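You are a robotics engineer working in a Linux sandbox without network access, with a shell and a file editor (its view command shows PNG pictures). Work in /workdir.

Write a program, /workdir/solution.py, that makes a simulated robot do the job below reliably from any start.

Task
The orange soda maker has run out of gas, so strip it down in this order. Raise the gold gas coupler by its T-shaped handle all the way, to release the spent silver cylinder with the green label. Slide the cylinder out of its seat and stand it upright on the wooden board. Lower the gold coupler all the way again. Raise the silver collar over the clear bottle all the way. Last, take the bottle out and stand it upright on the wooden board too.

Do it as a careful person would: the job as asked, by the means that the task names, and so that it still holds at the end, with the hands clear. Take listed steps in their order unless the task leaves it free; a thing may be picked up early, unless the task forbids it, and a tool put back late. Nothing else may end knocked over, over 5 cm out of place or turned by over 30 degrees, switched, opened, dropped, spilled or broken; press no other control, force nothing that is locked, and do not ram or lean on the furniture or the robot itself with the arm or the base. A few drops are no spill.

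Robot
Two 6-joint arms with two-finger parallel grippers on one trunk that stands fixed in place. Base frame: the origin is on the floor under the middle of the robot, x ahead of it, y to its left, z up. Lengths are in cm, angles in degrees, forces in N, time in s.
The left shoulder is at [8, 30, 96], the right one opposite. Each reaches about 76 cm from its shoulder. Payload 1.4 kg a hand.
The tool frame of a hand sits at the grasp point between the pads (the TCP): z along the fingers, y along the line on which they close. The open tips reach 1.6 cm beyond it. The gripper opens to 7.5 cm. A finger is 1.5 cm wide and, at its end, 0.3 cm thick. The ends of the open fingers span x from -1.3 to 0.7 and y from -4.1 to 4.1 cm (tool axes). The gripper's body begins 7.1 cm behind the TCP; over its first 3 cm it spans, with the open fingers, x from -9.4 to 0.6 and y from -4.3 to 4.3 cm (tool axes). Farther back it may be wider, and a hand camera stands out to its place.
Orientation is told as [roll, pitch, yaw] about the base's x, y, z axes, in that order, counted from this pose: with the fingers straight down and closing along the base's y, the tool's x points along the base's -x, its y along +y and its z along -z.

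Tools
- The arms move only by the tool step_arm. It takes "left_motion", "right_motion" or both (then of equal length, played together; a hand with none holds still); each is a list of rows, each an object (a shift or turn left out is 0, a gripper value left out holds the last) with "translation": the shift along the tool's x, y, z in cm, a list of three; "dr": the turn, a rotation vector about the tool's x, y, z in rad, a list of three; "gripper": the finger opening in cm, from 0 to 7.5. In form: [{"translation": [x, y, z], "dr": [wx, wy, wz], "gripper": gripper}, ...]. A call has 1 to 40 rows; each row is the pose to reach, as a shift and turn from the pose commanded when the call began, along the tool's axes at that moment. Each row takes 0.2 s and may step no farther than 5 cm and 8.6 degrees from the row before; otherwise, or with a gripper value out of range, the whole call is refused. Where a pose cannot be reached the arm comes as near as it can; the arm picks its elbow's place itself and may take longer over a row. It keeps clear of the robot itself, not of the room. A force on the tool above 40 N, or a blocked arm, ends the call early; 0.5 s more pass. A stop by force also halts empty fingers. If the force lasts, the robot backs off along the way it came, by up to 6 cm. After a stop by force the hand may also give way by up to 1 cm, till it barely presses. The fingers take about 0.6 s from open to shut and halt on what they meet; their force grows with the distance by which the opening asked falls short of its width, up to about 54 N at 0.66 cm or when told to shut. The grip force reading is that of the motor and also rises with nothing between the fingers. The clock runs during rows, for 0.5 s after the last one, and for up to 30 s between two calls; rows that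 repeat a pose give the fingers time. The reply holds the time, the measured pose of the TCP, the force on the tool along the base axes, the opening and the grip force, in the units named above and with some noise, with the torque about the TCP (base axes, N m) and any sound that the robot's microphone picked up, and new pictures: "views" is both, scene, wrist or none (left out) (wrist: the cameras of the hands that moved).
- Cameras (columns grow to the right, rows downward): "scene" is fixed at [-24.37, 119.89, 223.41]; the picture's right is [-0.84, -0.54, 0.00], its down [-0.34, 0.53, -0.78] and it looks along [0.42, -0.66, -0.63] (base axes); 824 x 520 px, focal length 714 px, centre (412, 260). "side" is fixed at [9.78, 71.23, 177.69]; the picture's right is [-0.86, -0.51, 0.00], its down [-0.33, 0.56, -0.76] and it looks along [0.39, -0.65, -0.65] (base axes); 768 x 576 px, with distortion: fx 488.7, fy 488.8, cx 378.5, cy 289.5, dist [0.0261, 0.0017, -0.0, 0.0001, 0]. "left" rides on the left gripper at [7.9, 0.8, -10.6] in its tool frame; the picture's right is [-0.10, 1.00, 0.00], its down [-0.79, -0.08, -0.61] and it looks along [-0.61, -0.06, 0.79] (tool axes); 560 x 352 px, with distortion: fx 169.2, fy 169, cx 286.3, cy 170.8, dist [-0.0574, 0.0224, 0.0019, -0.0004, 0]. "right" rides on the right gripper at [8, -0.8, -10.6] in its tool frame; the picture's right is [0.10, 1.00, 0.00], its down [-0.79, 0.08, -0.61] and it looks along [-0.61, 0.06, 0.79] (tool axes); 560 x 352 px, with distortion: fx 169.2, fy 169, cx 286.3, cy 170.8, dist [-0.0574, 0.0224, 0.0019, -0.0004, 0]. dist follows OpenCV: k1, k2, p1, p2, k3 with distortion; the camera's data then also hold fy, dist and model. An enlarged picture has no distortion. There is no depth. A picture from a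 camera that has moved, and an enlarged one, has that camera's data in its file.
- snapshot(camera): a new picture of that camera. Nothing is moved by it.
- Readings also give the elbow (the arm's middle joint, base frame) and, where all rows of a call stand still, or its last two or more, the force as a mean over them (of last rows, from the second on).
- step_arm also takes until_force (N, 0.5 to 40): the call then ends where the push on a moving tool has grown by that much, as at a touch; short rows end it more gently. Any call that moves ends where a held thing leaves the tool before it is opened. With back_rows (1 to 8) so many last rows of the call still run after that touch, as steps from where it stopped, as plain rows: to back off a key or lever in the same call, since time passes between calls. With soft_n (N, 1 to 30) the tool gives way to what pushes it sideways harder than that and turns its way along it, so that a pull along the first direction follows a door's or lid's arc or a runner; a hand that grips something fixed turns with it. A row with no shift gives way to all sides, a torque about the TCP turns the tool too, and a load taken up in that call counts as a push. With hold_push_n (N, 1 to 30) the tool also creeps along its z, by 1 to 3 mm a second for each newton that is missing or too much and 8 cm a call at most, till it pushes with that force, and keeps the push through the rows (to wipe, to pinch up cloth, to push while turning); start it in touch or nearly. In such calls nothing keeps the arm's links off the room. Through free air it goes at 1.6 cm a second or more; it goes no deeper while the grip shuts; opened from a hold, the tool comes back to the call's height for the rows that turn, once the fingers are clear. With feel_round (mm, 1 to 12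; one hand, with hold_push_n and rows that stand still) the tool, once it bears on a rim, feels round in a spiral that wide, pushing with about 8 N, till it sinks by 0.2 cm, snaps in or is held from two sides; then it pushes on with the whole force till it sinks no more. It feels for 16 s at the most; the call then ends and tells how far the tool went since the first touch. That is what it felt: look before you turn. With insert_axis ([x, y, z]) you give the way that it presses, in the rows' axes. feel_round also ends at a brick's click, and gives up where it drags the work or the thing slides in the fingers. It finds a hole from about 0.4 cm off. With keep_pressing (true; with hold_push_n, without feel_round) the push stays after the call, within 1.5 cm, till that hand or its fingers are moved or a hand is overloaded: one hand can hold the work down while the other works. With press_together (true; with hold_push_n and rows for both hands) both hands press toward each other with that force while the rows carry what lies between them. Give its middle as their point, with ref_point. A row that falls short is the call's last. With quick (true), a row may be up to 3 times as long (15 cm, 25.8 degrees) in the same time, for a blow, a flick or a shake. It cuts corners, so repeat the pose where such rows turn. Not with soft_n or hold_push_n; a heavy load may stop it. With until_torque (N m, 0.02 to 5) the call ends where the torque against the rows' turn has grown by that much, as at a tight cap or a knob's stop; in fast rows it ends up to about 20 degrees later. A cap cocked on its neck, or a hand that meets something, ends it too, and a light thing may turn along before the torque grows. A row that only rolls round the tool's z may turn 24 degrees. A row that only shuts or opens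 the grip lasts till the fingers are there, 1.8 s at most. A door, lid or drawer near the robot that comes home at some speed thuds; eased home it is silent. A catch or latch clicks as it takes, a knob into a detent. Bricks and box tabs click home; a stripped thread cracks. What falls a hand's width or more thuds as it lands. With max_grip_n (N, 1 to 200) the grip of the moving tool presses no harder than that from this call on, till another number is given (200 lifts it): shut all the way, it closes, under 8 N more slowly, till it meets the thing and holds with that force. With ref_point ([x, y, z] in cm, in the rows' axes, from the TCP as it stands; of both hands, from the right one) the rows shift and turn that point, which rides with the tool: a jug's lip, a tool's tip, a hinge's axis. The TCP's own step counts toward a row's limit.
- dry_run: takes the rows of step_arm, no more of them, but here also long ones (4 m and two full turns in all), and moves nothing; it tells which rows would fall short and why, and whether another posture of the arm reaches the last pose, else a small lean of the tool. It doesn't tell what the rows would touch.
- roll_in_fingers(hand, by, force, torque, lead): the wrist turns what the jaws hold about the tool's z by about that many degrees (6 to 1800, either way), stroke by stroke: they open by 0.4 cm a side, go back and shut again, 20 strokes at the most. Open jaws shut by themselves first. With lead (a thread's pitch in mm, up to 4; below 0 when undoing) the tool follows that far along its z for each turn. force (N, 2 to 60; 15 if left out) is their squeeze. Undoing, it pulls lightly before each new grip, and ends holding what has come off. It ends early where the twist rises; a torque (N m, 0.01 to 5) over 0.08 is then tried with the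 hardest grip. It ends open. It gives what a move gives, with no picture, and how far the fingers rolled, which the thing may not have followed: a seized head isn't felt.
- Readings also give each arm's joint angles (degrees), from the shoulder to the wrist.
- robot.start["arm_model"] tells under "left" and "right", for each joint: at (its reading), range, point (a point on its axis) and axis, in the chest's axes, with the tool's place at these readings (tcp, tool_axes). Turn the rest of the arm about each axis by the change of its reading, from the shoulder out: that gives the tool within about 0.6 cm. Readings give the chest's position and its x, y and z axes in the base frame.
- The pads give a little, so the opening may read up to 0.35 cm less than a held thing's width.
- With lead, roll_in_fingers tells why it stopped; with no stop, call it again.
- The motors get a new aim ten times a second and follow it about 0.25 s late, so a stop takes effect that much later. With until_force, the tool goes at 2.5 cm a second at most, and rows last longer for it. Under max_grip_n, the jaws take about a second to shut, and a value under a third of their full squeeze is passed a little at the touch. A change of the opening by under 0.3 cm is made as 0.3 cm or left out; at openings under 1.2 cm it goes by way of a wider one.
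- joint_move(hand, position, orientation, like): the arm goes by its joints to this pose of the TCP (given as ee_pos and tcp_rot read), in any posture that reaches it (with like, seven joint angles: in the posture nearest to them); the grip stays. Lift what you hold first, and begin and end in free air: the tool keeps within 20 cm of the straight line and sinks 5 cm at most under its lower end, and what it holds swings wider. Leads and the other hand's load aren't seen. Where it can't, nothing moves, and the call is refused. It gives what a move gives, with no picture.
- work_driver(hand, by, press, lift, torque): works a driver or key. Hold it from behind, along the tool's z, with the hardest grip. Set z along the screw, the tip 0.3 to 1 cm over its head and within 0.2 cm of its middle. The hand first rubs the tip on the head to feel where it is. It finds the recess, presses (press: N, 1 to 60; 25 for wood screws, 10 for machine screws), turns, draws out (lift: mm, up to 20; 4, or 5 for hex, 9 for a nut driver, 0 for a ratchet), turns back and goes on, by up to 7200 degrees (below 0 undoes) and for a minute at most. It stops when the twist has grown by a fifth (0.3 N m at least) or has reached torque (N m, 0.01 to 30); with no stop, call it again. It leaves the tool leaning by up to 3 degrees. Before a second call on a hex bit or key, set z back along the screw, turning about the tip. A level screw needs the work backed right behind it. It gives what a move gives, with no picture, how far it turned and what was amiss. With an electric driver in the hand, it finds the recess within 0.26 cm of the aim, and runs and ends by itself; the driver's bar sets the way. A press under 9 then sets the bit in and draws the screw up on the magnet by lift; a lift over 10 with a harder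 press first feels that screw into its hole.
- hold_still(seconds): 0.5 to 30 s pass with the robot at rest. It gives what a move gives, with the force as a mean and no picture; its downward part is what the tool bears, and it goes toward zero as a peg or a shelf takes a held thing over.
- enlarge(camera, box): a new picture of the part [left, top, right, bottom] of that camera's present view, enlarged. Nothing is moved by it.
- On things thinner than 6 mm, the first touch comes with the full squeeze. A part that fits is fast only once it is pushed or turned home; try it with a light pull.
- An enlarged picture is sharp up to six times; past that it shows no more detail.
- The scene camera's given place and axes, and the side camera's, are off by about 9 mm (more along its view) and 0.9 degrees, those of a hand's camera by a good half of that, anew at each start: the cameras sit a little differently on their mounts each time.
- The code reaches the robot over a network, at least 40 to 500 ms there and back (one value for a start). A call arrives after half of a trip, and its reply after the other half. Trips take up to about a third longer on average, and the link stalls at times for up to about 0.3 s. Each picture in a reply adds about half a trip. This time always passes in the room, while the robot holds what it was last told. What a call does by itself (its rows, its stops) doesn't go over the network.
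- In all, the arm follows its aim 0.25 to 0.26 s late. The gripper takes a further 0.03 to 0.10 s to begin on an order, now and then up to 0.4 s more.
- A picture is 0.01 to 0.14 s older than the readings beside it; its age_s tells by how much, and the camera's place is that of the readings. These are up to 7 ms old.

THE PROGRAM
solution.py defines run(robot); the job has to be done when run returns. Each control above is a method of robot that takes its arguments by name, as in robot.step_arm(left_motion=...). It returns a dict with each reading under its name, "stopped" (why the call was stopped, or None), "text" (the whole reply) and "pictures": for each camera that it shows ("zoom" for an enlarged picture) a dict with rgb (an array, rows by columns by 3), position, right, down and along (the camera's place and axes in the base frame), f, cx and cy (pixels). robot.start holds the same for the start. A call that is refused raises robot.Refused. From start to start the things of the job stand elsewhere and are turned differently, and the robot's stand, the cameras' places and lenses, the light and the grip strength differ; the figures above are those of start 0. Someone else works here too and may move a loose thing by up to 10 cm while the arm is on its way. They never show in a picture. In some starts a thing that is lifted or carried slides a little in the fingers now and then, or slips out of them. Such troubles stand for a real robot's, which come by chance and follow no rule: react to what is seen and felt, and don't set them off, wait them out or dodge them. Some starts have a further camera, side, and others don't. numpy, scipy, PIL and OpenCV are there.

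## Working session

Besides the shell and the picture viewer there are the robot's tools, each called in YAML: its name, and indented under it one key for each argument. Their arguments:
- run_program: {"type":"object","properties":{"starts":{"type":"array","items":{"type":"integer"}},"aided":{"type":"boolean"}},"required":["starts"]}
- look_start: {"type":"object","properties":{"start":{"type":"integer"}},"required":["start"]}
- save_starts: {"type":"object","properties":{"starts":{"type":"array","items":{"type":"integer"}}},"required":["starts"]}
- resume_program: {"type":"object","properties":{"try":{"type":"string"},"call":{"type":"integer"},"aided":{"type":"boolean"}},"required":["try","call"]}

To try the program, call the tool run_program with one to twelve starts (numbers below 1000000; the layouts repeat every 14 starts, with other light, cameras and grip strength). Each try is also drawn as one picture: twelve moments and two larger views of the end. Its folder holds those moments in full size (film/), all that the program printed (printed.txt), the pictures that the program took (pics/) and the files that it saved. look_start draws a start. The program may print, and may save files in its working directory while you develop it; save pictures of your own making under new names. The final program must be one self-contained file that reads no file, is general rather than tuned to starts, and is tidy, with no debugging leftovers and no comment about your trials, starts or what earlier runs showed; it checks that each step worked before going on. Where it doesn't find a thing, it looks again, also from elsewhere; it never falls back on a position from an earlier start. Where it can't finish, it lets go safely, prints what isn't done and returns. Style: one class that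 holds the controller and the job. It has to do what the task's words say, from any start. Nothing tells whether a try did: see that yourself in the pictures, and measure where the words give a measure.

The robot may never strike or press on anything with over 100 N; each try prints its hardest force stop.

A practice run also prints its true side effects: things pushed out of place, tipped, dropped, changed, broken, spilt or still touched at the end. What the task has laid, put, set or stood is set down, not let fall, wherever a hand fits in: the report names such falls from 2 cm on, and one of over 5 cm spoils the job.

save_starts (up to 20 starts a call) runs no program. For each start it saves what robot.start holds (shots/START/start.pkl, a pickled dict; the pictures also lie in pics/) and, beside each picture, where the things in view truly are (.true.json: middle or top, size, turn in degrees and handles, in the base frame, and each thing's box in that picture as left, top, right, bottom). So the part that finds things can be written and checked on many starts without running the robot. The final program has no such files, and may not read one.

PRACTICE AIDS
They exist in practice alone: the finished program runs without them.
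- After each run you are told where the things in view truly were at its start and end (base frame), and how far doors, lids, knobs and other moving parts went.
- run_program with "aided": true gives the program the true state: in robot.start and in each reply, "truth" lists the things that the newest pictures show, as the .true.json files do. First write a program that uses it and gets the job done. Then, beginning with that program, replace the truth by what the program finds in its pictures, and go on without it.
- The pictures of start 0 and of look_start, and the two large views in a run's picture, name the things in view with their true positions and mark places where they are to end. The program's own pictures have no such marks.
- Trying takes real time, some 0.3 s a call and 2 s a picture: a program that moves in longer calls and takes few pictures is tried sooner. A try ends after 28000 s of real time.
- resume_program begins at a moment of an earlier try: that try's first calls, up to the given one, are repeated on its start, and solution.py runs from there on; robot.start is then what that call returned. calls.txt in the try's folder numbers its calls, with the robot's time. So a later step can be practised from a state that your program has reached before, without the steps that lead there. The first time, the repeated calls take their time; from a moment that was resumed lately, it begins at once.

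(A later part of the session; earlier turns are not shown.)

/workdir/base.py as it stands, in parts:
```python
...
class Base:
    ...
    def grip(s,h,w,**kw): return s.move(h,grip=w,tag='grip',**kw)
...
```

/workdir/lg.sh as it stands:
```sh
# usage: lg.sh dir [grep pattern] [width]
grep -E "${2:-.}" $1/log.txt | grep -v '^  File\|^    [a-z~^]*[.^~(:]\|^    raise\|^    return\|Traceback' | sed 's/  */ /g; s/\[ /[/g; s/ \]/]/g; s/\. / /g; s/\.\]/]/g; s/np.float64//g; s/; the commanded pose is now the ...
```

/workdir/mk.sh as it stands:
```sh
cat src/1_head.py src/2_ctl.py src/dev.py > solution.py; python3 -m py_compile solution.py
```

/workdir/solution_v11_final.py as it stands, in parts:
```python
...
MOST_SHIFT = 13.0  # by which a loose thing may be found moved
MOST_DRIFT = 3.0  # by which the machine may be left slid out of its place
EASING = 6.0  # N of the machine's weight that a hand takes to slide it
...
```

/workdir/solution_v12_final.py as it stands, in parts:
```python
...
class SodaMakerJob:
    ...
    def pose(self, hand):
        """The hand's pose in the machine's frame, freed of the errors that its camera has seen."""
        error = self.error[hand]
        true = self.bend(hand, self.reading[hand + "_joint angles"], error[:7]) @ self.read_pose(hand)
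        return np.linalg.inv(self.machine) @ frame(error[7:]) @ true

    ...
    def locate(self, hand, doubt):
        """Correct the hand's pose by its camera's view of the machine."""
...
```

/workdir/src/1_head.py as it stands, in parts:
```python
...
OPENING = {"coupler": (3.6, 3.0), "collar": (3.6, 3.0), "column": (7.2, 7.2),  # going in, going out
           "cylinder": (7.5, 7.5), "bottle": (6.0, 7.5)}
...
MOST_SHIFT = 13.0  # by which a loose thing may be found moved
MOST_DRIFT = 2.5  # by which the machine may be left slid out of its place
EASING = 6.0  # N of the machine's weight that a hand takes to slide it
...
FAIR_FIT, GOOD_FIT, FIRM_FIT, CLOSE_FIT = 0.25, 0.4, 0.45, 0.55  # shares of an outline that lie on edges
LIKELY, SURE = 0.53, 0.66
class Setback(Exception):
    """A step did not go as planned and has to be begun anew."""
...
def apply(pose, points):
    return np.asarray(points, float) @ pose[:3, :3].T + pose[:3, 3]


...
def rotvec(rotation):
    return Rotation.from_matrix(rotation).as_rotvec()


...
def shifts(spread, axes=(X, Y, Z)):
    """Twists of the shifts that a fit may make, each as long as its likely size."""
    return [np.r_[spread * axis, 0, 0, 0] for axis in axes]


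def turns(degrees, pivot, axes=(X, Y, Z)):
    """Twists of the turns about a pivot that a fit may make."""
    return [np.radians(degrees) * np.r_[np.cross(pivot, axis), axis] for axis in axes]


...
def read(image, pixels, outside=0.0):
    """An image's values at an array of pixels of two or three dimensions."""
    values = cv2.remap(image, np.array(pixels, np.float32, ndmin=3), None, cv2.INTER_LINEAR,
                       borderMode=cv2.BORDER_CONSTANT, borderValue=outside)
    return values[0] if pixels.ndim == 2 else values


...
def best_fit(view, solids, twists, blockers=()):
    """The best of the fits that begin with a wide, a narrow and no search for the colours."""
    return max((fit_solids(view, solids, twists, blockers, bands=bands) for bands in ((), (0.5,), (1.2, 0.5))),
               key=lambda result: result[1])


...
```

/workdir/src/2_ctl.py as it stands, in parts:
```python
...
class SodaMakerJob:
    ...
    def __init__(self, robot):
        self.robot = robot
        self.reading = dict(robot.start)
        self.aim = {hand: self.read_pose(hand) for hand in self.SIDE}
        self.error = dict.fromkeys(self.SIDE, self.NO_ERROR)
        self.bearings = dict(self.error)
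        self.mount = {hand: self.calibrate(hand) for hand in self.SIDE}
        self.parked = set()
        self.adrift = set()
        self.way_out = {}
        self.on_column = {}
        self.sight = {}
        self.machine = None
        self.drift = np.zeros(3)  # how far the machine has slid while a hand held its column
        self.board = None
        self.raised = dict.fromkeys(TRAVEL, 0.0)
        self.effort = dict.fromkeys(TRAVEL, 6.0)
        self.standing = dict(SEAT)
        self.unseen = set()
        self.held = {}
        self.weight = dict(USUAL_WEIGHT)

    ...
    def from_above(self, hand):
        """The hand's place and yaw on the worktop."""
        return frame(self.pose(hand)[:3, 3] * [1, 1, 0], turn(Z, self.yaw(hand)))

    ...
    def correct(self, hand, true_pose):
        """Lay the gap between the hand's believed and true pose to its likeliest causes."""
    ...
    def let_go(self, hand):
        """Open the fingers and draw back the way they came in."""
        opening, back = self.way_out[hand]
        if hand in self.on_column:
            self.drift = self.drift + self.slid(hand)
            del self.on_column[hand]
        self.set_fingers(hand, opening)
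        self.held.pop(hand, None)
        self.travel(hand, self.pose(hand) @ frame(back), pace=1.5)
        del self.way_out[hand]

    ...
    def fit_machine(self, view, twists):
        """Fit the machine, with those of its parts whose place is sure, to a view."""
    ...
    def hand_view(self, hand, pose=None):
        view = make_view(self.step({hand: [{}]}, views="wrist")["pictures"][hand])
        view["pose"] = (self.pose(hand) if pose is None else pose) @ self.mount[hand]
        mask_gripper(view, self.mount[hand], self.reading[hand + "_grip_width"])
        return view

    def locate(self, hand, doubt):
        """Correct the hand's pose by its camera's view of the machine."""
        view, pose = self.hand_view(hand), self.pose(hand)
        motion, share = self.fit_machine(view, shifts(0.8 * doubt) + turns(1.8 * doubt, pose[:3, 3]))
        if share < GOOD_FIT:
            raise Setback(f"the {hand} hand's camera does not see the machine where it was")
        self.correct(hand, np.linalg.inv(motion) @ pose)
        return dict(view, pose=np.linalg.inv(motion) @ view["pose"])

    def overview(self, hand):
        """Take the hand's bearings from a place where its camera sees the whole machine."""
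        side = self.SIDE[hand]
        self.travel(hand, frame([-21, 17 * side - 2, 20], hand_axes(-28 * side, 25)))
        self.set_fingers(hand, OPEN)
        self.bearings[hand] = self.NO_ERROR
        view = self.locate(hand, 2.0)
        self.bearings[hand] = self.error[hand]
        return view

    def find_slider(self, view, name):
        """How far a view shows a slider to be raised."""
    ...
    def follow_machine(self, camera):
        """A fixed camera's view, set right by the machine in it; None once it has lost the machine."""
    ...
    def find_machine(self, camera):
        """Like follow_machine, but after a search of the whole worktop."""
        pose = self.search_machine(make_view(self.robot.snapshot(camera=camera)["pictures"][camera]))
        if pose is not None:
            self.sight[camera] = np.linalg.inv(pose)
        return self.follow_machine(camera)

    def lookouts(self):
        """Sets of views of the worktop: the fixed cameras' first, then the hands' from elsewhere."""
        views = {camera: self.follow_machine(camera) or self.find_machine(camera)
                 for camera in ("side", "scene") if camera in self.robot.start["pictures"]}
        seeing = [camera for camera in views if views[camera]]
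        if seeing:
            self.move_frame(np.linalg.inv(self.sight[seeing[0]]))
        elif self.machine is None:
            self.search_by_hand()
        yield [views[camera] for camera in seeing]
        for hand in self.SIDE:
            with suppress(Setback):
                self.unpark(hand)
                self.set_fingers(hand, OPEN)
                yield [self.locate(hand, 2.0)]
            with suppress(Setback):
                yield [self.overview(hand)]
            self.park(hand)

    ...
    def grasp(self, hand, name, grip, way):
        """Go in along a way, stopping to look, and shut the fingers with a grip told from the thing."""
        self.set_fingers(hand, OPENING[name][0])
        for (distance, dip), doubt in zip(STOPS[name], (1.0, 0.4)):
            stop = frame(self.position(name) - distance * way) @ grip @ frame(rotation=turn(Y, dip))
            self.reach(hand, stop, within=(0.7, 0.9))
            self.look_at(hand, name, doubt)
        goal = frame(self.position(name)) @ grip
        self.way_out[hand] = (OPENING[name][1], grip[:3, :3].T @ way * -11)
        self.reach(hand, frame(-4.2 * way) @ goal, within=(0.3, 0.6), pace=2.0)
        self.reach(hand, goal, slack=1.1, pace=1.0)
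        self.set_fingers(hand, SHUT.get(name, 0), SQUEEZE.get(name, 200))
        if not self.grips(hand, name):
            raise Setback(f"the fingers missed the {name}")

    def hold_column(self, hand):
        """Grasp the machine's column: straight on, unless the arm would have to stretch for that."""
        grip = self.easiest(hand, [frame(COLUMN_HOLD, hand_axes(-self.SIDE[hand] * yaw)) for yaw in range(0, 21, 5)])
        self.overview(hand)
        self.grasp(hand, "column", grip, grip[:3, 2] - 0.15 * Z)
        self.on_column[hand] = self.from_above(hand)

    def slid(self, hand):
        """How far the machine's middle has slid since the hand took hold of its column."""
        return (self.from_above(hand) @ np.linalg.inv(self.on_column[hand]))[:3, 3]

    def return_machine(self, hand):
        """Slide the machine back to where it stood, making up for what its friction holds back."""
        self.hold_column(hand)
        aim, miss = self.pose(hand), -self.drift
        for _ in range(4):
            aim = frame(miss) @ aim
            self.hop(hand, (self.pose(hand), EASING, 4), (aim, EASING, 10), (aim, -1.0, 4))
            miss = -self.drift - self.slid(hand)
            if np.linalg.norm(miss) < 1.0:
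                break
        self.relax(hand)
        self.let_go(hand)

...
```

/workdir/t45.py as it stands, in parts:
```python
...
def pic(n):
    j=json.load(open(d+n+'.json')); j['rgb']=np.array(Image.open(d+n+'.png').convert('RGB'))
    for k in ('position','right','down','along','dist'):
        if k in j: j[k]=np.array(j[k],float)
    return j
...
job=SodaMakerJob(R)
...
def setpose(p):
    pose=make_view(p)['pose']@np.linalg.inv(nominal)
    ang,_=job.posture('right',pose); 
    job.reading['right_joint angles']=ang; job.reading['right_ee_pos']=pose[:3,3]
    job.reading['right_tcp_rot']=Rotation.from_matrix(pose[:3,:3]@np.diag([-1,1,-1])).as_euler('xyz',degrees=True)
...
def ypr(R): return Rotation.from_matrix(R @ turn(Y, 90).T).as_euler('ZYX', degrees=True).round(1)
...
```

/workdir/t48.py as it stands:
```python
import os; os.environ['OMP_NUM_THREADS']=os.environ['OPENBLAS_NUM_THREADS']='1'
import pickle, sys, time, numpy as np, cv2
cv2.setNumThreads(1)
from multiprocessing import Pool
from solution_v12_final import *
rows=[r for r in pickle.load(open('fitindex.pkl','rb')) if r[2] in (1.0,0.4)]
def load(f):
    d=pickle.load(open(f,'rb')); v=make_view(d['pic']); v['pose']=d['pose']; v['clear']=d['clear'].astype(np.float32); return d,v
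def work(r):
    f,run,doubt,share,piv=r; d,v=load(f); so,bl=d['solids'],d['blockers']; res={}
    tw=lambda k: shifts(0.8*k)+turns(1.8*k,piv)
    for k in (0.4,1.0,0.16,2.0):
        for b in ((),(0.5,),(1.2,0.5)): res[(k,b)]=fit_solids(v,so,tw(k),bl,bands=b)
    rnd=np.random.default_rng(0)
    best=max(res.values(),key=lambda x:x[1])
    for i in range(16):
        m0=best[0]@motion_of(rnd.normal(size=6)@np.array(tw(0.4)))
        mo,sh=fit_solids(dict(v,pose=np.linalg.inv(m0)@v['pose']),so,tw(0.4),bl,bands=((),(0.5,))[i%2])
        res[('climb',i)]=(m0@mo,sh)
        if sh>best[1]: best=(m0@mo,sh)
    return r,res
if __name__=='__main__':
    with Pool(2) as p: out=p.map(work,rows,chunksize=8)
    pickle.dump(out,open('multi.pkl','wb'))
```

```bash
cd /workdir; cat > t52.py <<'E'
src=open('t45.py').read().split("for n,doubt,w in")[0]
exec(src)
for n,doubt,w in (('159_right',2.0,7.5),('162_right',1.0,7.17),('165_right',.4,7.17)):
    p=pic(n); setpose(p); job.reading['right_grip_width']=w
    job.step=lambda *a,**k:{'pictures':{'right':p}}
    job.locate('right',doubt)
    if doubt==2: bear=job.error['right']
for doubt in (.4,.6,1.0):
    job.error['right']=bear; print('from bearings',doubt,job.pose('right')[:3,3],ypr(job.pose('right')[:3,:3])); job.locate('right',doubt)
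E
python3 t52.py | tail -12
cat > t53.py <<'E'
from t48 import *
np.set_printoptions(precision=2, suppress=True, linewidth=170)
out=pickle.load(open('multi.pkl','rb'))
B=((),(0.5,),(1.2,0.5))
for (r1,a),(r2,b) in zip(out,out[1:]):
    if not(r1[2]==1.0 and r2[2]==0.4 and r1[0].split('/')[1]==r2[0].split('/')[1]): continue
    m1,s1=max((a[(1.0,k)] for k in B),key=lambda x:x[1]); m2,s2=max((b[(0.4,k)] for k in B),key=lambda x:x[1])
    if s2>0.61: continue
    d,v=load(r2[0]); piv=r2[4]; t2=apply(np.linalg.inv(m2),piv); line='%s %s s1 %.2f s2 %.2f'%(r2[0][5:],piv.round(),s1,s2)
    for k in (0.4,1.0):
        p=apply(m1,piv); mo,sh=best_fit(dict(v,pose=m1@v['pose']),d['solids'],shifts(.8*k)+turns(1.8*k,p),d['blockers'])
        g=np.linalg.inv(mo)@m1@m2
        line+=' | %.2f %s %s'%(sh,(apply(np.linalg.inv(mo),p)-t2).round(1),np.degrees(rotvec(g[:3,:3])).round())
    print(line)
E
python3 t53.py
```

```text
from bearings 0.4 [-7.02 -1.44 14.2 ] [-0.6  5.2  3.1]
     0.65 [-6.59 -0.84 14.35] [-1.   6.   1.3]
     0.64 [-6.63 -0.83 14.37] [-1.   6.1  1.4]
     0.64 [-6.64 -0.84 14.37] [-0.9  6.1  1.4]
from bearings 0.6 [-7.02 -1.44 14.2 ] [-0.6  5.2  3.1]
     0.68 [-6.55 -0.85 14.52] [-0.7  7.4  1.1]
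     0.52 [-7.3  -0.78 14.28] [-1.6  5.3  1.4]
     0.41 [-7.63 -0.89 14.56] [-0.9  5.2  0.6]
from bearings 1.0 [-7.02 -1.44 14.2 ] [-0.6  5.2  3.1]
     0.72 [-6.41 -0.84 14.61] [-1.1  8.1  1. ]
     0.50 [-7.29 -0.76 14.01] [-2.   1.   1.3]
     0.65 [-6.87 -0.88 14.54] [0.5 5.6 0.5]
040_start65/fit013_09.pkl [-8. -2. 14.] s1 0.64 s2 0.61 | 0.56 [ 0.1  0.2 -0.2] [-0. -1. -2.] | 0.57 [ 0.3  0.2 -0.5] [-0. -3. -2.]
040_start66/fit136_54.pkl [-8. -1. 14.] s1 0.58 s2 0.59 | 0.69 [ 0.1  0.2 -0.7] [ 0.  1. -3.] | 0.52 [-0.7  0.3 -1.3] [-1. -4. -1.]
046_start31/fit024_12.pkl [ -7. -13.  30.] s1 0.61 s2 0.61 | 0.60 [-0. -0. -0.] [ 0. -0.  0.] | 0.60 [ 0.1 -0.   0. ] [-0. -0.  1.]
046_start31/fit106_44.pkl [ -7. -12.  35.] s1 0.59 s2 0.59 | 0.58 [-0.1  0.7  0.2] [-1. -0. -0.] | 0.59 [-0.   0.2  0.2] [-1.  0. -0.]
046_start31/fit133_54.pkl [-8. -2. 14.] s1 0.56 s2 0.51 | 0.69 [0.7 0.1 0.2] [ 1.  4. -4.] | 0.50 [ 0.1  0.3 -1.2] [-0. -0. -3.]
046_start57/fit137_54.pkl [-8. -1. 14.] s1 0.52 s2 0.55 | 0.35 [-0.5  0.4  0.5] [ 4.  3. -5.] | 0.48 [0.3 0.1 0.6] [ 2.  1. -4.]
046_start66/fit058_20.pkl [ -3. -15.  17.] s1 0.74 s2 0.60 | 0.59 [ 0.  -0.  -0.1] [ 0. -0.  0.] | 0.66 [0.3 0.1 0.1] [-0. -0.  1.]
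051_start112/fit142_57.pkl [-4. 16. 26.] s1 0.72 s2 0.59 | 0.63 [-0.   0.4  0.1] [0. 0. 0.] | 0.63 [-0.   0.4  0. ] [0. 0. 0.]
051_start114/fit027_12.pkl [ -7. -13.  30.] s1 0.62 s2 0.60 | 0.55 [-0.1 -0.2 -0.1] [ 0. -1.  1.] | 0.57 [ 0.  -0.2 -0.1] [ 0. -1.  2.]
051_start114/fit129_53.pkl [ -7. -13.  35.] s1 0.52 s2 0.59 | 0.58 [-0.   0.1  0. ] [-0.  0. -0.] | 0.59 [-0.   0.1  0. ] [-0. -0.  0.]
051_start116/fit113_44.pkl [ -7. -13.  35.] s1 0.69 s2 0.61 | 0.55 [-0.5 -0.4 -0. ] [ 0. -1.  1.] | 0.55 [-0.4 -0.6 -0.1] [ 1. -1.  1.]
051_start117/fit013_09.pkl [-8. -2. 14.] s1 0.65 s2 0.49 | 0.59 [0.3 0.3 0. ] [ 1.  0. -3.] | 0.59 [0.4 0.3 0. ] [ 1. -0. -3.]
051_start117/fit140_57.pkl [-4. 16. 25.] s1 0.65 s2 0.60 | 0.61 [-0.  -0.   0.1] [0. 0. 0.] | 0.61 [0.  0.2 0.7] [4. 0. 0.]
051_start121/fit027_12.pkl [ -7. -13.  30.] s1 0.55 s2 0.59 | 0.63 [-0.1  0.1 -0. ] [ 0.  0. -2.] | 0.58 [-0.  0.  0.] [-0. -0.  0.]
051_start122/fit068_20.pkl [ -3. -15.  16.] s1 0.72 s2 0.60 | 0.57 [-0.1 -0.2 -0.1] [ 0.  0. -0.] | 0.65 [0.6 0.3 0.2] [ 1. -0.  2.]
051_start148/fit059_20.pkl [ -3. -15.  17.] s1 0.70 s2 0.57 | 0.58 [-0.1 -0.4 -0.1] [-1.  1.  1.] | 0.66 [ 0.4 -0.1  0.1] [-0.  0.  3.]
051_start148/fit133_54.pkl [ -7. -13.  30.] s1 0.67 s2 0.58 | 0.54 [-0.2 -0.5 -0.3] [ 0. -0.  0.] | 0.59 [-0.5 -1.  -0.8] [ 2. -1.  0.]
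060_start1026/fit062_20.pkl [ -3. -15.  17.] s1 0.75 s2 0.60 | 0.59 [-0.  -0.1 -0.1] [ 1. -0. -0.] | 0.67 [ 0.7 -0.3  0. ] [-0.  0.  6.]
061_start1026/fit114_44.pkl [ -8. -13.  35.] s1 0.56 s2 0.57 | 0.56 [-0.5 -0.3 -0.3] [-0. -1.  0.] | 0.57 [-0.1  0.1  0. ] [-0. -0.  0.]
061_start2010/fit057_20.pkl [ -3. -15.  17.] s1 0.75 s2 0.60 | 0.55 [ 0.2 -0.6 -0.2] [-0.  1.  4.] | 0.59 [ 0.6 -0.3  0. ] [-0.  0.  5.]
071_start1026/fit013_09.pkl [-8. -2. 14.] s1 0.68 s2 0.59 | 0.64 [ 0.2  0.1 -0. ] [-0.  0. -1.] | 0.61 [ 0.2  0.1 -0.2] [-0. -2. -2.]
071_start1026/fit064_20.pkl [ -3. -15.  17.] s1 0.75 s2 0.59 | 0.58 [ 0.1 -0.2 -0.2] [ 1. -0.  1.] | 0.70 [ 0.7 -0.3  0.1] [-1.  0.  6.]
071_start2010/fit165_72.pkl [-8. -1. 14.] s1 0.54 s2 0.58 | 0.54 [ 0.4  0.1 -0.3] [ 1.  4. -2.] | 0.69 [0.7 0.1 0.4] [ 1.  5. -2.]
071_start66/fit057_20.pkl [ -3. -15.  17.] s1 0.71 s2 0.57 | 0.58 [-0.1 -0.1 -0.1] [ 0.  0. -0.] | 0.67 [0.3 0.1 0.1] [-0.  0.  1.]
```

```bash
cd /workdir; cp src/1_head.py src/1_head_v12.py; cp src/2_ctl.py src/2_ctl_v12.py; python3 - <<'E'
import re
p='src/2_ctl.py'; s=open(p).read()
def sub(a,b):
    global s
    assert s.count(a)==1,(s.count(a),a); s=s.replace(a,b)
sub("        self.on_column = {}\n","")
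sub("""        self.drift = np.zeros(3)  # how far the machine has slid while a hand held its column
""","""        self.touched = False  # whether a hand has reached in since the fixed cameras last looked
        self.drift = np.zeros(3)  # how far the hands have made the machine slide
""")
sub("""        if hand in self.on_column:
            self.drift = self.drift + self.slid(hand)
            del self.on_column[hand]
""","")
sub('''        """Correct the hand's pose by its camera's view of the machine."""
        view, pose = self.hand_view(hand), self.pose(hand)
        motion, share = self.fit_machine(view, shifts(0.8 * doubt) + turns(1.8 * doubt, pose[:3, 3]))
        if share < GOOD_FIT:
            raise Setback(f"the {hand} hand's camera does not see the machine where it was")
        self.correct(hand, np.linalg.inv(motion) @ pose)
        return dict(view, pose=np.linalg.inv(motion) @ view["pose"])
''','''        """Correct the hand's pose by its camera's view of the machine.

        A poor fit may stem from a wrong one before it, so it is tried again from the hand's bearings.
        """
        view, found, least = self.hand_view(hand), None, GOOD_FIT
        for error in (self.error[hand], self.bearings[hand]):
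            self.error[hand] = error
            pose = self.pose(hand)
            motion, share = self.fit_machine(dict(view, pose=pose @ self.mount[hand]),
                                             shifts(0.8 * doubt) + turns(1.8 * doubt, pose[:3, 3]))
            if share > least:
                found, least = np.linalg.inv(motion) @ pose, share
            if least > SURE:
                break
        if found is None:
            raise Setback(f"the {hand} hand's camera does not see the machine where it was")
        self.correct(hand, found)
        return dict(view, pose=found @ self.mount[hand])
''')
sub('''    def lookouts(self):
        """Sets of views of the worktop: the fixed cameras' first, then the hands' from elsewhere."""
        views = {camera: self.follow_machine(camera) or self.find_machine(camera)
                 for camera in ("side", "scene") if camera in self.robot.start["pictures"]}
        seeing = [camera for camera in views if views[camera]]
''','''    def note_slide(self, earlier):
        """Add to the machine's drift how far the hands have slid it since the cameras' earlier sights."""
        slides = [earlier[camera] @ np.linalg.inv(now) for camera, now in self.sight.items() if camera in earlier]
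        if self.touched and slides:
            self.drift = self.drift + np.mean(slides, axis=0)[:3, 3] * [1, 1, 0]
        self.touched = False

    def lookouts(self):
        """Sets of views of the worktop: the fixed cameras' first, then the hands' from elsewhere."""
        earlier = dict(self.sight)
        views = {camera: self.follow_machine(camera) or self.find_machine(camera)
                 for camera in ("side", "scene") if camera in self.robot.start["pictures"]}
        self.note_slide(earlier)
        seeing = [camera for camera in views if views[camera]]
''')
sub("""        self.way_out[hand] = (OPENING[name][1], grip[:3, :3].T @ way * -11)
""","""        self.way_out[hand] = (OPENING[name][1], grip[:3, :3].T @ way * -11)
        self.touched = True
""")
sub('''        self.on_column[hand] = self.from_above(hand)

    def slid(self, hand):
        """How far the machine's middle has slid since the hand took hold of its column."""
        return (self.from_above(hand) @ np.linalg.inv(self.on_column[hand]))[:3, 3]
''','')
sub("""        aim, miss = self.pose(hand), -self.drift
""","""        start, aim, miss = self.from_above(hand), self.pose(hand), -self.drift
""")
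sub("""            miss = -self.drift - self.slid(hand)
""","""            miss = -self.drift - (self.from_above(hand) @ np.linalg.inv(start))[:3, 3]
""")
open(p,'w').write(s)
p='src/1_head.py'; s=open(p).read()
sub("MOST_DRIFT = 2.5","MOST_DRIFT = 3.0")
open(p,'w').write(s)
E
diff src/2_ctl_v12.py src/2_ctl.py | head -120; sh mk.sh
```

```text
24d23
<         self.on_column = {}
27c26,27
<         self.drift = np.zeros(3)  # how far the machine has slid while a hand held its column
---
>         self.touched = False  # whether a hand has reached in since the fixed cameras last looked
>         self.drift = np.zeros(3)  # how far the hands have made the machine slide
220,222d219
<         if hand in self.on_column:
<             self.drift = self.drift + self.slid(hand)
<             del self.on_column[hand]
332,335c329,343
<         """Correct the hand's pose by its camera's view of the machine."""
<         view, pose = self.hand_view(hand), self.pose(hand)
<         motion, share = self.fit_machine(view, shifts(0.8 * doubt) + turns(1.8 * doubt, pose[:3, 3]))
<         if share < GOOD_FIT:
---
>         """Correct the hand's pose by its camera's view of the machine.
> 
>         A poor fit may stem from a wrong one before it, so it is tried again from the hand's bearings.
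>         """
>         view, found, least = self.hand_view(hand), None, GOOD_FIT
>         for error in (self.error[hand], self.bearings[hand]):
>             self.error[hand] = error
>             pose = self.pose(hand)
>             motion, share = self.fit_machine(dict(view, pose=pose @ self.mount[hand]),
>                                              shifts(0.8 * doubt) + turns(1.8 * doubt, pose[:3, 3]))
>             if share > least:
>                 found, least = np.linalg.inv(motion) @ pose, share
>             if least > SURE:
>                 break
>         if found is None:
337,338c345,346
<         self.correct(hand, np.linalg.inv(motion) @ pose)
<         return dict(view, pose=np.linalg.inv(motion) @ view["pose"])
---
>         self.correct(hand, found)
>         return dict(view, pose=found @ self.mount[hand])
465a474,480
>     def note_slide(self, earlier):
>         """Add to the machine's drift how far the hands have slid it since the cameras' earlier sights."""
>         slides = [earlier[camera] @ np.linalg.inv(now) for camera, now in self.sight.items() if camera in earlier]
>         if self.touched and slides:
>             self.drift = self.drift + np.mean(slides, axis=0)[:3, 3] * [1, 1, 0]
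>         self.touched = False
> 
467a483
>         earlier = dict(self.sight)
469a486
>         self.note_slide(earlier)
526a544
>         self.touched = True
538,542d555
<         self.on_column[hand] = self.from_above(hand)
< 
<     def slid(self, hand):
<         """How far the machine's middle has slid since the hand took hold of its column."""
<         return (self.from_above(hand) @ np.linalg.inv(self.on_column[hand]))[:3, 3]
547c560
<         aim, miss = self.pose(hand), -self.drift
---
>         start, aim, miss = self.from_above(hand), self.pose(hand), -self.drift
551c564
<             miss = -self.drift - self.slid(hand)
---
>             miss = -self.drift - (self.from_above(hand) @ np.linalg.inv(start))[:3, 3]
```

```bash
cd /workdir; python3 - <<'E'
p='src/2_ctl.py'; s=open(p).read()
a=s.index("    def note_slide"); b=s.index("    def lookouts")
s=s[:a]+'''    def note_slide(self, earlier):
        """Add to the machine's drift how far the hands have slid it since the cameras' earlier sights.

        If no camera can tell, the machine is left where it now stands.
        """
        slides = [(earlier[camera] @ np.linalg.inv(now))[:3, 3] * [1, 1, 0]
                  for camera, now in self.sight.items() if camera in earlier]
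        if self.touched:
            self.drift = self.drift + min(slides, key=np.linalg.norm, default=-self.drift)
        self.touched = False

'''+s[b:]
open(p,'w').write(s)
E
sh mk.sh; python3 -m pyflakes solution.py 2>/dev/null | head; cat rep.py | head -40
```

```text
import re,sys,numpy as np
def vec(s): return np.array([float(v) for v in s.split()])
for d in sys.argv[1:]:
    L=open(d+'/log.txt').read().split('\n'); out=[d.split('/')[-1]]
    phase=''; m0=None; last=None; touches=[]; shares=[]; strokes=0; tilts=[]
    for l in L:
        if l.startswith('cameras'): out.append(('2' if 'side' in l else '1')+'cam'+('L' if float(l.split('[')[-1].split()[1])>40 else 'R' if float(l.split('[')[-1].split()[1])<-40 else 'O'))
        if l.startswith('>>'):
            w=l.split(); 
            if w[1] in('grasp','drive','carry','release','survey','find_slider','put_down'): phase=w[1]+(':'+w[3][:3] if w[1] in('grasp','drive') else '')
            if w[1]=='drive': strokes=0
        m=re.search(r'\| m\[(.*?)\]t(\d+) y(-?\d+) cp (\S+) col (\S+) cyl\[(.*?)\]t(\d+) bot\[(.*?)\]t(\d+)',l)
        if m:
            p=vec(m[1])
            if m0 is None: m0=p
            if last is not None and np.linalg.norm(p-last)>.25 and not phase.startswith('drive'): touches.append('%s@%s:%.1f'%(phase,l.split()[0],np.linalg.norm(p-last)))
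            last=p; yaw=m[3]
        if re.match(r'\d+ \d+s ',l) and phase.startswith('drive'): strokes+=1
        f=re.match(r'\s+(fit\S+) share (\S+)',l)
        if f: shares.append((float(f[2]),f[1]))
        if 'done drive' in l: out.append('%s%s'%('' if 'True' in l else 'FAIL', re.findall(r"\{'coupler': ([\d.]+), 'collar': ([\d.]+)\}",l.replace('np.float64',''))[-1][int(phase.endswith('col'))].replace('.0','N')))
        if 'done release' in l and m: out.append('rel[%s]'%','.join((m[6] if 'stand_bottle' not in '\n'.join(L[:L.index(l)]) else m[8]).split()))
        if 'done weigh' in l: out.append('w'+'/'.join(re.findall(r': (-?[\d.]+)',l.split('}')[0])))
        t=re.match(r'\s+thing\S+ (\w+) at \[(.*?)\] q(\S+) true \[(.*?)\]',l)
        if t and (float(t[3])<.68 or np.linalg.norm(vec(t[2])-vec(t[4]))>1.2): out.append('%s q%s e%.1f'%(t[1][:3],t[3],np.linalg.norm(vec(t[2])-vec(t[4]))))
        if l.startswith('!! setback in') and ('move_slider' in l or 'stand_' in l or 'survey' in l): out.append('SETBACK('+l[14:60]+')')
    print(' '.join(out),'| moved',(last-m0).round(1) if last is not None else '','yaw',yaw if last is not None else '','| low',[ '%s:%.2f'%(b[3:6],a) for a,b in sorted(shares)[:3]],'| touch',touches)
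```

run_program:
  starts: [2035,2010,1026,117]
  aided: true

```text
start 2035: the program ran to its end; ended at 435 s after 224 calls; force stops 1, the hardest at 40 N; side effects: none; picture: runs/077_start2035/film.png
truly, at the start (base frame, cm): gas coupler middle [60.7, -12.5, 121.3], slid to -0.0 (shut 0.0, open 5.2); gas cylinder middle [63.0, -12.5, 106.2], turned 180.0 degrees; wooden board middle [63.3, 30.1, 92.1], turned 87.0 degrees; soda maker collar middle [63.0, 3.4, 116.6], slid to 4.5 (shut 0.0, open 4.5); soda bottle middle [63.0, 2.2, 103.8], turned 180.0 degrees; dish cloth middle [58.2, -48.2, 91.1], its own corners [[48.8, -38.4, 91.1], [48.3, -57.1, 91.1], [67.1, -57.7, 91.1], [67.6, -39.1, 91.1]], 100% lying open; cutlery drawer middle [70.7, 28.0, 77.1], slid to 0.0 (shut 0.0, open 41.0); candle drawer middle [70.4, -37.0, 76.9], slid to 0.0 (shut 0.0, open 41.0); ice drawer middle [73.0, -38.0, 95.5], slid to 0.0 (shut 0.0, open 14.0); ice button middle [67.5, -32.0, 113.0], slid to -0.0 (shut 0.0, open 0.2); milk jug middle [65.3, 57.1, 96.0], turned -80.0 degrees; wrapping drawer middle [70.7, 28.0, 61.2], slid to 0.0 (shut 0.0, open 41.0); soda maker middle [63.0, -4.0, 109.5], turned 180.0 degrees; ice maker middle [84.0, -38.0, 104.5], turned -90.0 degrees
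truly, at the end (base frame, cm): gas coupler middle [61.5, -12.2, 121.3], slid to -0.0 (shut 0.0, open 5.2); gas cylinder middle [67.9, 34.9, 106.8], turned -154.0 degrees; wooden board middle [63.3, 30.1, 92.1], turned 87.0 degrees; soda maker collar middle [62.4, 3.9, 121.1], slid to 0.01 (shut 0.0, open 4.5); soda bottle middle [56.5, 20.3, 104.4], turned 179.0 degrees
truly, parts that move: gas coupler slides from 0 (shut) to 52 (open) mm: -0 at the start, -0 to 52 on the way, -0 at the end; soda maker collar slides from 0 (shut) to 45 (open) mm: 45 at the start, -0 to 45 on the way, 0.1 at the end; cutlery drawer slides from 0 (shut) to 410 (open) mm: 0 at the start, 0 to 0 on the way, 0 at the end; candle drawer slides from 0 (shut) to 410 (open) mm: 0 at the start, 0 to 0 on the way, 0 at the end; ice drawer slides from 0 (shut) to 140 (open) mm: 0 at the start, 0 to 0 on the way, 0 at the end; ice button slides from 0 (shut) to 2 (open) mm: -0 at the start, -0 to -0 on the way, -0 at the end; wrapping drawer slides from 0 (shut) to 410 (open) mm: 0 at the start, 0 to 0 on the way, 0 at the end; fizz button slides from 0 (shut) to 2 (open) mm: -0 at the start, -0 to -0 on the way, -0 at the end
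Setback: stopped in row 11 (left hand): the held thing left the tool; the commanded pose is now the measured one
The soda maker is stripped down.

start 2010: the program ran to its end; ended at 773 s after 377 calls; force stops 3, the hardest at 40 N; side effects: none; picture: runs/077_start2010/film.png
truly, at the start (base frame, cm): gas coupler middle [60.7, -22.5, 121.3], slid to -0.0 (shut 0.0, open 5.2); gas cylinder middle [63.0, -22.5, 106.2], turned 180.0 degrees; wooden board middle [60.6, 20.7, 92.1], turned -90.0 degrees; soda maker collar middle [63.0, -6.6, 116.6], slid to 4.5 (shut 0.0, open 4.5); soda bottle middle [63.0, -7.8, 103.8], turned 180.0 degrees; milk jug middle [65.3, 47.1, 96.0], turned -80.0 degrees; dish cloth middle [58.2, -58.2, 91.1], its own corners [[48.8, -48.4, 91.1], [48.3, -67.1, 91.1], [67.1, -67.7, 91.1], [67.6, -49.1, 91.1]], 100% lying open; cutlery drawer middle [70.7, 18.0, 77.1], slid to 0.0 (shut 0.0, open 41.0); soda maker middle [63.0, -14.0, 109.5], turned 180.0 degrees; candle drawer middle [70.4, -47.0, 76.9], slid to 0.0 (shut 0.0, open 41.0); ice drawer middle [73.0, -48.0, 95.5], slid to 0.0 (shut 0.0, open 14.0); ice button middle [67.5, -42.0, 113.0], slid to -0.0 (shut 0.0, open 0.2); wrapping drawer middle [70.7, 18.0, 61.2], slid to 0.0 (shut 0.0, open 41.0)
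truly, at the end (base frame, cm): gas coupler middle [62.0, -21.6, 121.3], slid to -0.0 (shut 0.0, open 5.2); gas cylinder middle [64.3, 31.8, 106.8], turned -177.0 degrees; wooden board middle [60.5, 21.6, 92.1], turned -89.0 degrees; soda maker collar middle [62.7, -5.5, 121.1], slid to 0.03 (shut 0.0, open 4.5); soda bottle middle [59.6, 13.8, 104.4], turned 169.0 degrees
truly, parts that move: gas coupler slides from 0 (shut) to 52 (open) mm: -0 at the start, -0 to 52 on the way, -0 at the end; soda maker collar slides from 0 (shut) to 45 (open) mm: 45 at the start, -0 to 45 on the way, 0.3 at the end; cutlery drawer slides from 0 (shut) to 410 (open) mm: 0 at the start, 0 to 0 on the way, 0 at the end; candle drawer slides from 0 (shut) to 410 (open) mm: 0 at the start, 0 to 0 on the way, 0 at the end; ice drawer slides from 0 (shut) to 140 (open) mm: 0 at the start, 0 to 0 on the way, 0 at the end; ice button slides from 0 (shut) to 2 (open) mm: -0 at the start, -0 to -0 on the way, -0 at the end; wrapping drawer slides from 0 (shut) to 410 (open) mm: 0 at the start, 0 to 0 on the way, 0 at the end; fizz button slides from 0 (shut) to 2 (open) mm: -0 at the start, -0 to -0 on the way, -0 at the end
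Setback: the collar stopped short
Setback: the collar stopped short
Setback: stopped in row 11 (left hand): the held thing left the tool; the commanded pose is now the measured one
The soda maker is stripped down.

start 1026: the program ran to its end; ended at 494 s after 228 calls; force stops 5, the hardest at 40 N; side effects: none; picture: runs/077_start1026/film.png
truly, at the start (base frame, cm): gas coupler middle [65.7, -12.5, 121.3], slid to -0.0 (shut 0.0, open 5.2); gas cylinder middle [68.0, -12.5, 106.2], turned 180.0 degrees; wooden board middle [67.7, 29.8, 92.1], turned 179.0 degrees; soda maker collar middle [68.0, 3.4, 116.6], slid to 4.5 (shut 0.0, open 4.5); soda bottle middle [68.0, 2.2, 103.8], turned 180.0 degrees; dish cloth middle [63.2, -48.2, 91.1], its own corners [[53.8, -38.4, 91.1], [53.3, -57.1, 91.1], [72.1, -57.7, 91.1], [72.6, -39.1, 91.1]], 100% lying open; cutlery drawer middle [75.7, 28.0, 77.1], slid to 0.0 (shut 0.0, open 41.0); candle drawer middle [75.4, -37.0, 76.9], slid to 0.0 (shut 0.0, open 41.0); ice drawer middle [78.0, -38.0, 95.5], slid to 0.0 (shut 0.0, open 14.0); ice button middle [72.5, -32.0, 113.0], slid to -0.0 (shut 0.0, open 0.2); milk jug middle [70.3, 57.1, 96.0], turned -80.0 degrees; soda maker middle [68.0, -4.0, 109.5], turned 180.0 degrees
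truly, at the end (base frame, cm): gas coupler middle [64.2, -12.4, 121.3], slid to -0.0 (shut 0.0, open 5.2); gas cylinder middle [70.6, 34.3, 106.8], turned -156.0 degrees; wooden board middle [67.7, 29.8, 92.1], turned 179.0 degrees; soda maker collar middle [65.6, 3.7, 121.0], slid to 0.11 (shut 0.0, open 4.5); soda bottle middle [58.1, 23.9, 104.4], turned 180.0 degrees
truly, parts that move: gas coupler slides from 0 (shut) to 52 (open) mm: -0 at the start, -0 to 52 on the way, -0 at the end; soda maker collar slides from 0 (shut) to 45 (open) mm: 45 at the start, -0 to 45 on the way, 1.1 at the end; cutlery drawer slides from 0 (shut) to 410 (open) mm: 0 at the start, 0 to 0 on the way, 0 at the end; candle drawer slides from 0 (shut) to 410 (open) mm: 0 at the start, 0 to 0 on the way, 0 at the end; ice drawer slides from 0 (shut) to 140 (open) mm: 0 at the start, 0 to 0 on the way, 0 at the end; ice button slides from 0 (shut) to 2 (open) mm: -0 at the start, -0 to -0 on the way, -0 at the end; fizz button slides from 0 (shut) to 2 (open) mm: -0 at the start, -0 to -0 on the way, -0 at the end; froth button slides from 0 (shut) to 2 (open) mm: -0 at the start, -0 to -0 on the way, -0 at the end
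Setback: stopped in row 15 (left hand): the held thing left the tool; the commanded pose is now the measured one
The soda maker is stripped down.

start 117: the program ran to its end; ended at 481 s after 205 calls; force stops 0; side effects: none; picture: runs/077_start117/film.png
truly, at the start (base frame, cm): gas coupler middle [60.7, -12.5, 121.3], slid to -0.0 (shut 0.0, open 5.2); gas cylinder middle [63.0, -12.5, 106.2], turned 180.0 degrees; wooden board middle [63.3, 30.1, 92.1], turned 87.0 degrees; soda maker collar middle [63.0, 3.4, 116.6], slid to 4.5 (shut 0.0, open 4.5); soda bottle middle [63.0, 2.2, 103.8], turned 180.0 degrees; dish cloth middle [58.2, -48.2, 91.1], its own corners [[48.8, -38.4, 91.1], [48.3, -57.1, 91.1], [67.1, -57.7, 91.1], [67.6, -39.1, 91.1]], 100% lying open; cutlery drawer middle [70.7, 28.0, 77.1], slid to 0.0 (shut 0.0, open 41.0); candle drawer middle [70.4, -37.0, 76.9], slid to 0.0 (shut 0.0, open 41.0); ice drawer middle [73.0, -38.0, 95.5], slid to 0.0 (shut 0.0, open 14.0); ice button middle [67.5, -32.0, 113.0], slid to -0.0 (shut 0.0, open 0.2); milk jug middle [65.3, 57.1, 96.0], turned -80.0 degrees; wrapping drawer middle [70.7, 28.0, 61.2], slid to 0.0 (shut 0.0, open 41.0); soda maker middle [63.0, -4.0, 109.5], turned 180.0 degrees; ice maker middle [84.0, -38.0, 104.5], turned -90.0 degrees
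truly, at the end (base frame, cm): gas coupler middle [61.0, -11.4, 121.3], slid to -0.0 (shut 0.0, open 5.2); gas cylinder middle [68.9, 35.6, 106.8], turned -155.0 degrees; wooden board middle [63.3, 30.1, 92.1], turned 87.0 degrees; soda maker collar middle [62.6, 4.7, 121.1], slid to 0.01 (shut 0.0, open 4.5); soda bottle middle [56.7, 21.4, 104.4], turned -179.0 degrees
truly, parts that move: gas coupler slides from 0 (shut) to 52 (open) mm: -0 at the start, -0 to 52 on the way, -0 at the end; soda maker collar slides from 0 (shut) to 45 (open) mm: 45 at the start, -0 to 45 on the way, 0.1 at the end; cutlery drawer slides from 0 (shut) to 410 (open) mm: 0 at the start, 0 to 0 on the way, 0 at the end; candle drawer slides from 0 (shut) to 410 (open) mm: 0 at the start, 0 to 0 on the way, 0 at the end; ice drawer slides from 0 (shut) to 140 (open) mm: 0 at the start, 0 to 0 on the way, 0 at the end; ice button slides from 0 (shut) to 2 (open) mm: -0 at the start, -0 to -0 on the way, -0 at the end; wrapping drawer slides from 0 (shut) to 410 (open) mm: 0 at the start, 0 to 0 on the way, 0 at the end; fizz button slides from 0 (shut) to 2 (open) mm: -0 at the start, -0 to -0 on the way, -0 at the end
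The soda maker is stripped down.
```

```bash
cd /workdir; python3 rep.py runs/077*; for d in runs/077*; do echo $d; sh lg.sh $d 'home|return_machine' 80 | tail -6; done
```

```text
077_start1026 2camL 24N w12.3/2.1 rel[-11.4,7.1,-0.] SETBACK(stand_cylinder stopped in row 15 (left hand): ) rel[1.3,40.1,2.2] 24N 36N w12.3/2.5 rel[-6.4,28.1,2.2] | moved [-2.   0.2] yaw 3 | low ['214:0.49', '052:0.52', '013:0.53'] | touch []
077_start117 2camL 18N w12.0/2.1 rel[-11.2,6.8,-0.] rel[4.9,40.2,2.2] 18N 27N w12.0/2.3 rel[-4.9,24.5,2.2] | moved [-0.1  1.2] yaw 3 | low ['139:0.52', '013:0.55', '174:0.55'] | touch []
077_start2010 2camO 21N w12.9/2.1 rel[-11.7,6.2,-0.] rel[-5.1,37.3,2.2] 21N FAIL30N SETBACK(move_slider the collar stopped short) 36N SETBACK(move_slider the collar stopped short) 36N SETBACK(stand_cylinder stopped in row 11 (left hand): ) rel[0.2,40.8,2.2] w12.9/2.2 rel[-4.5,22.8,2.2] | moved [0.5 1.1] yaw 6 | low ['107:0.49', '349:0.49', '263:0.51'] | touch ['grasp:col@16:1.1', 'grasp:col@370:2.1', 'grasp:col@371:2.0']
077_start2035 2camO 15N w13.1/2.1 rel[-11.8,7.9,-0.] SETBACK(stand_cylinder stopped in row 11 (left hand): ) rel[4.4,39.3,2.2] 18N 24N w13.1/2.4 rel[-4.4,24.3,2.2] | moved [0.  0.5] yaw 5 | low ['141:0.52', '141:0.52', '053:0.54'] | touch []
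runs/077_start1026
 home [0.8 1.7] true [0.7 1.7] 3
 home [0.8 1.7] true [0.7 1.7] 3
 home [0.8 1.6] true [0.7 1.7] 3
 home [0.4 1.2] true [0.4 1.2] 2
 home [2.1 -0.2] true [2 -0.3] -3
 home [2.1 -0.2] true [2 -0.3] -3
runs/077_start117
 home [0.3 0.3] true [0.3 0.3] 1
 home [0.4 0.3] true [0.4 0.4] 2
 home [0.4 0.3] true [0.4 0.4] 2
 home [-0.2 -0.1] true [-0.3 -0] 1
 home [0.1 -1.2] true [0 -1.2] -3
 home [0.1 -1.2] true [0 -1.2] -3
runs/077_start2010
 home [-0.5 -4.9] true [-1.1 -5] 0
 home [-0.5 -4.9] true [-1.1 -5] 0
 home [-0.5 -4.9] true [-1.1 -5] 0
>> return_machine right @356
 home [-0.5 -4.9] true [-0.6 -1] -6
 home [0.1 -1.1] true [-0.6 -1] -6
runs/077_start2035
 home [0.3 0.2] true [0.2 0.3] 1
 home [0.3 0.2] true [0.2 0.3] 1
 home [0.3 0.3] true [0.2 0.3] 1
 home [-0.1 -0] true [-0.2 0] 0
 home [-0 -0.5] true [-0 -0.5] -5
 home [-0 -0.5] true [-0 -0.5] -5
```

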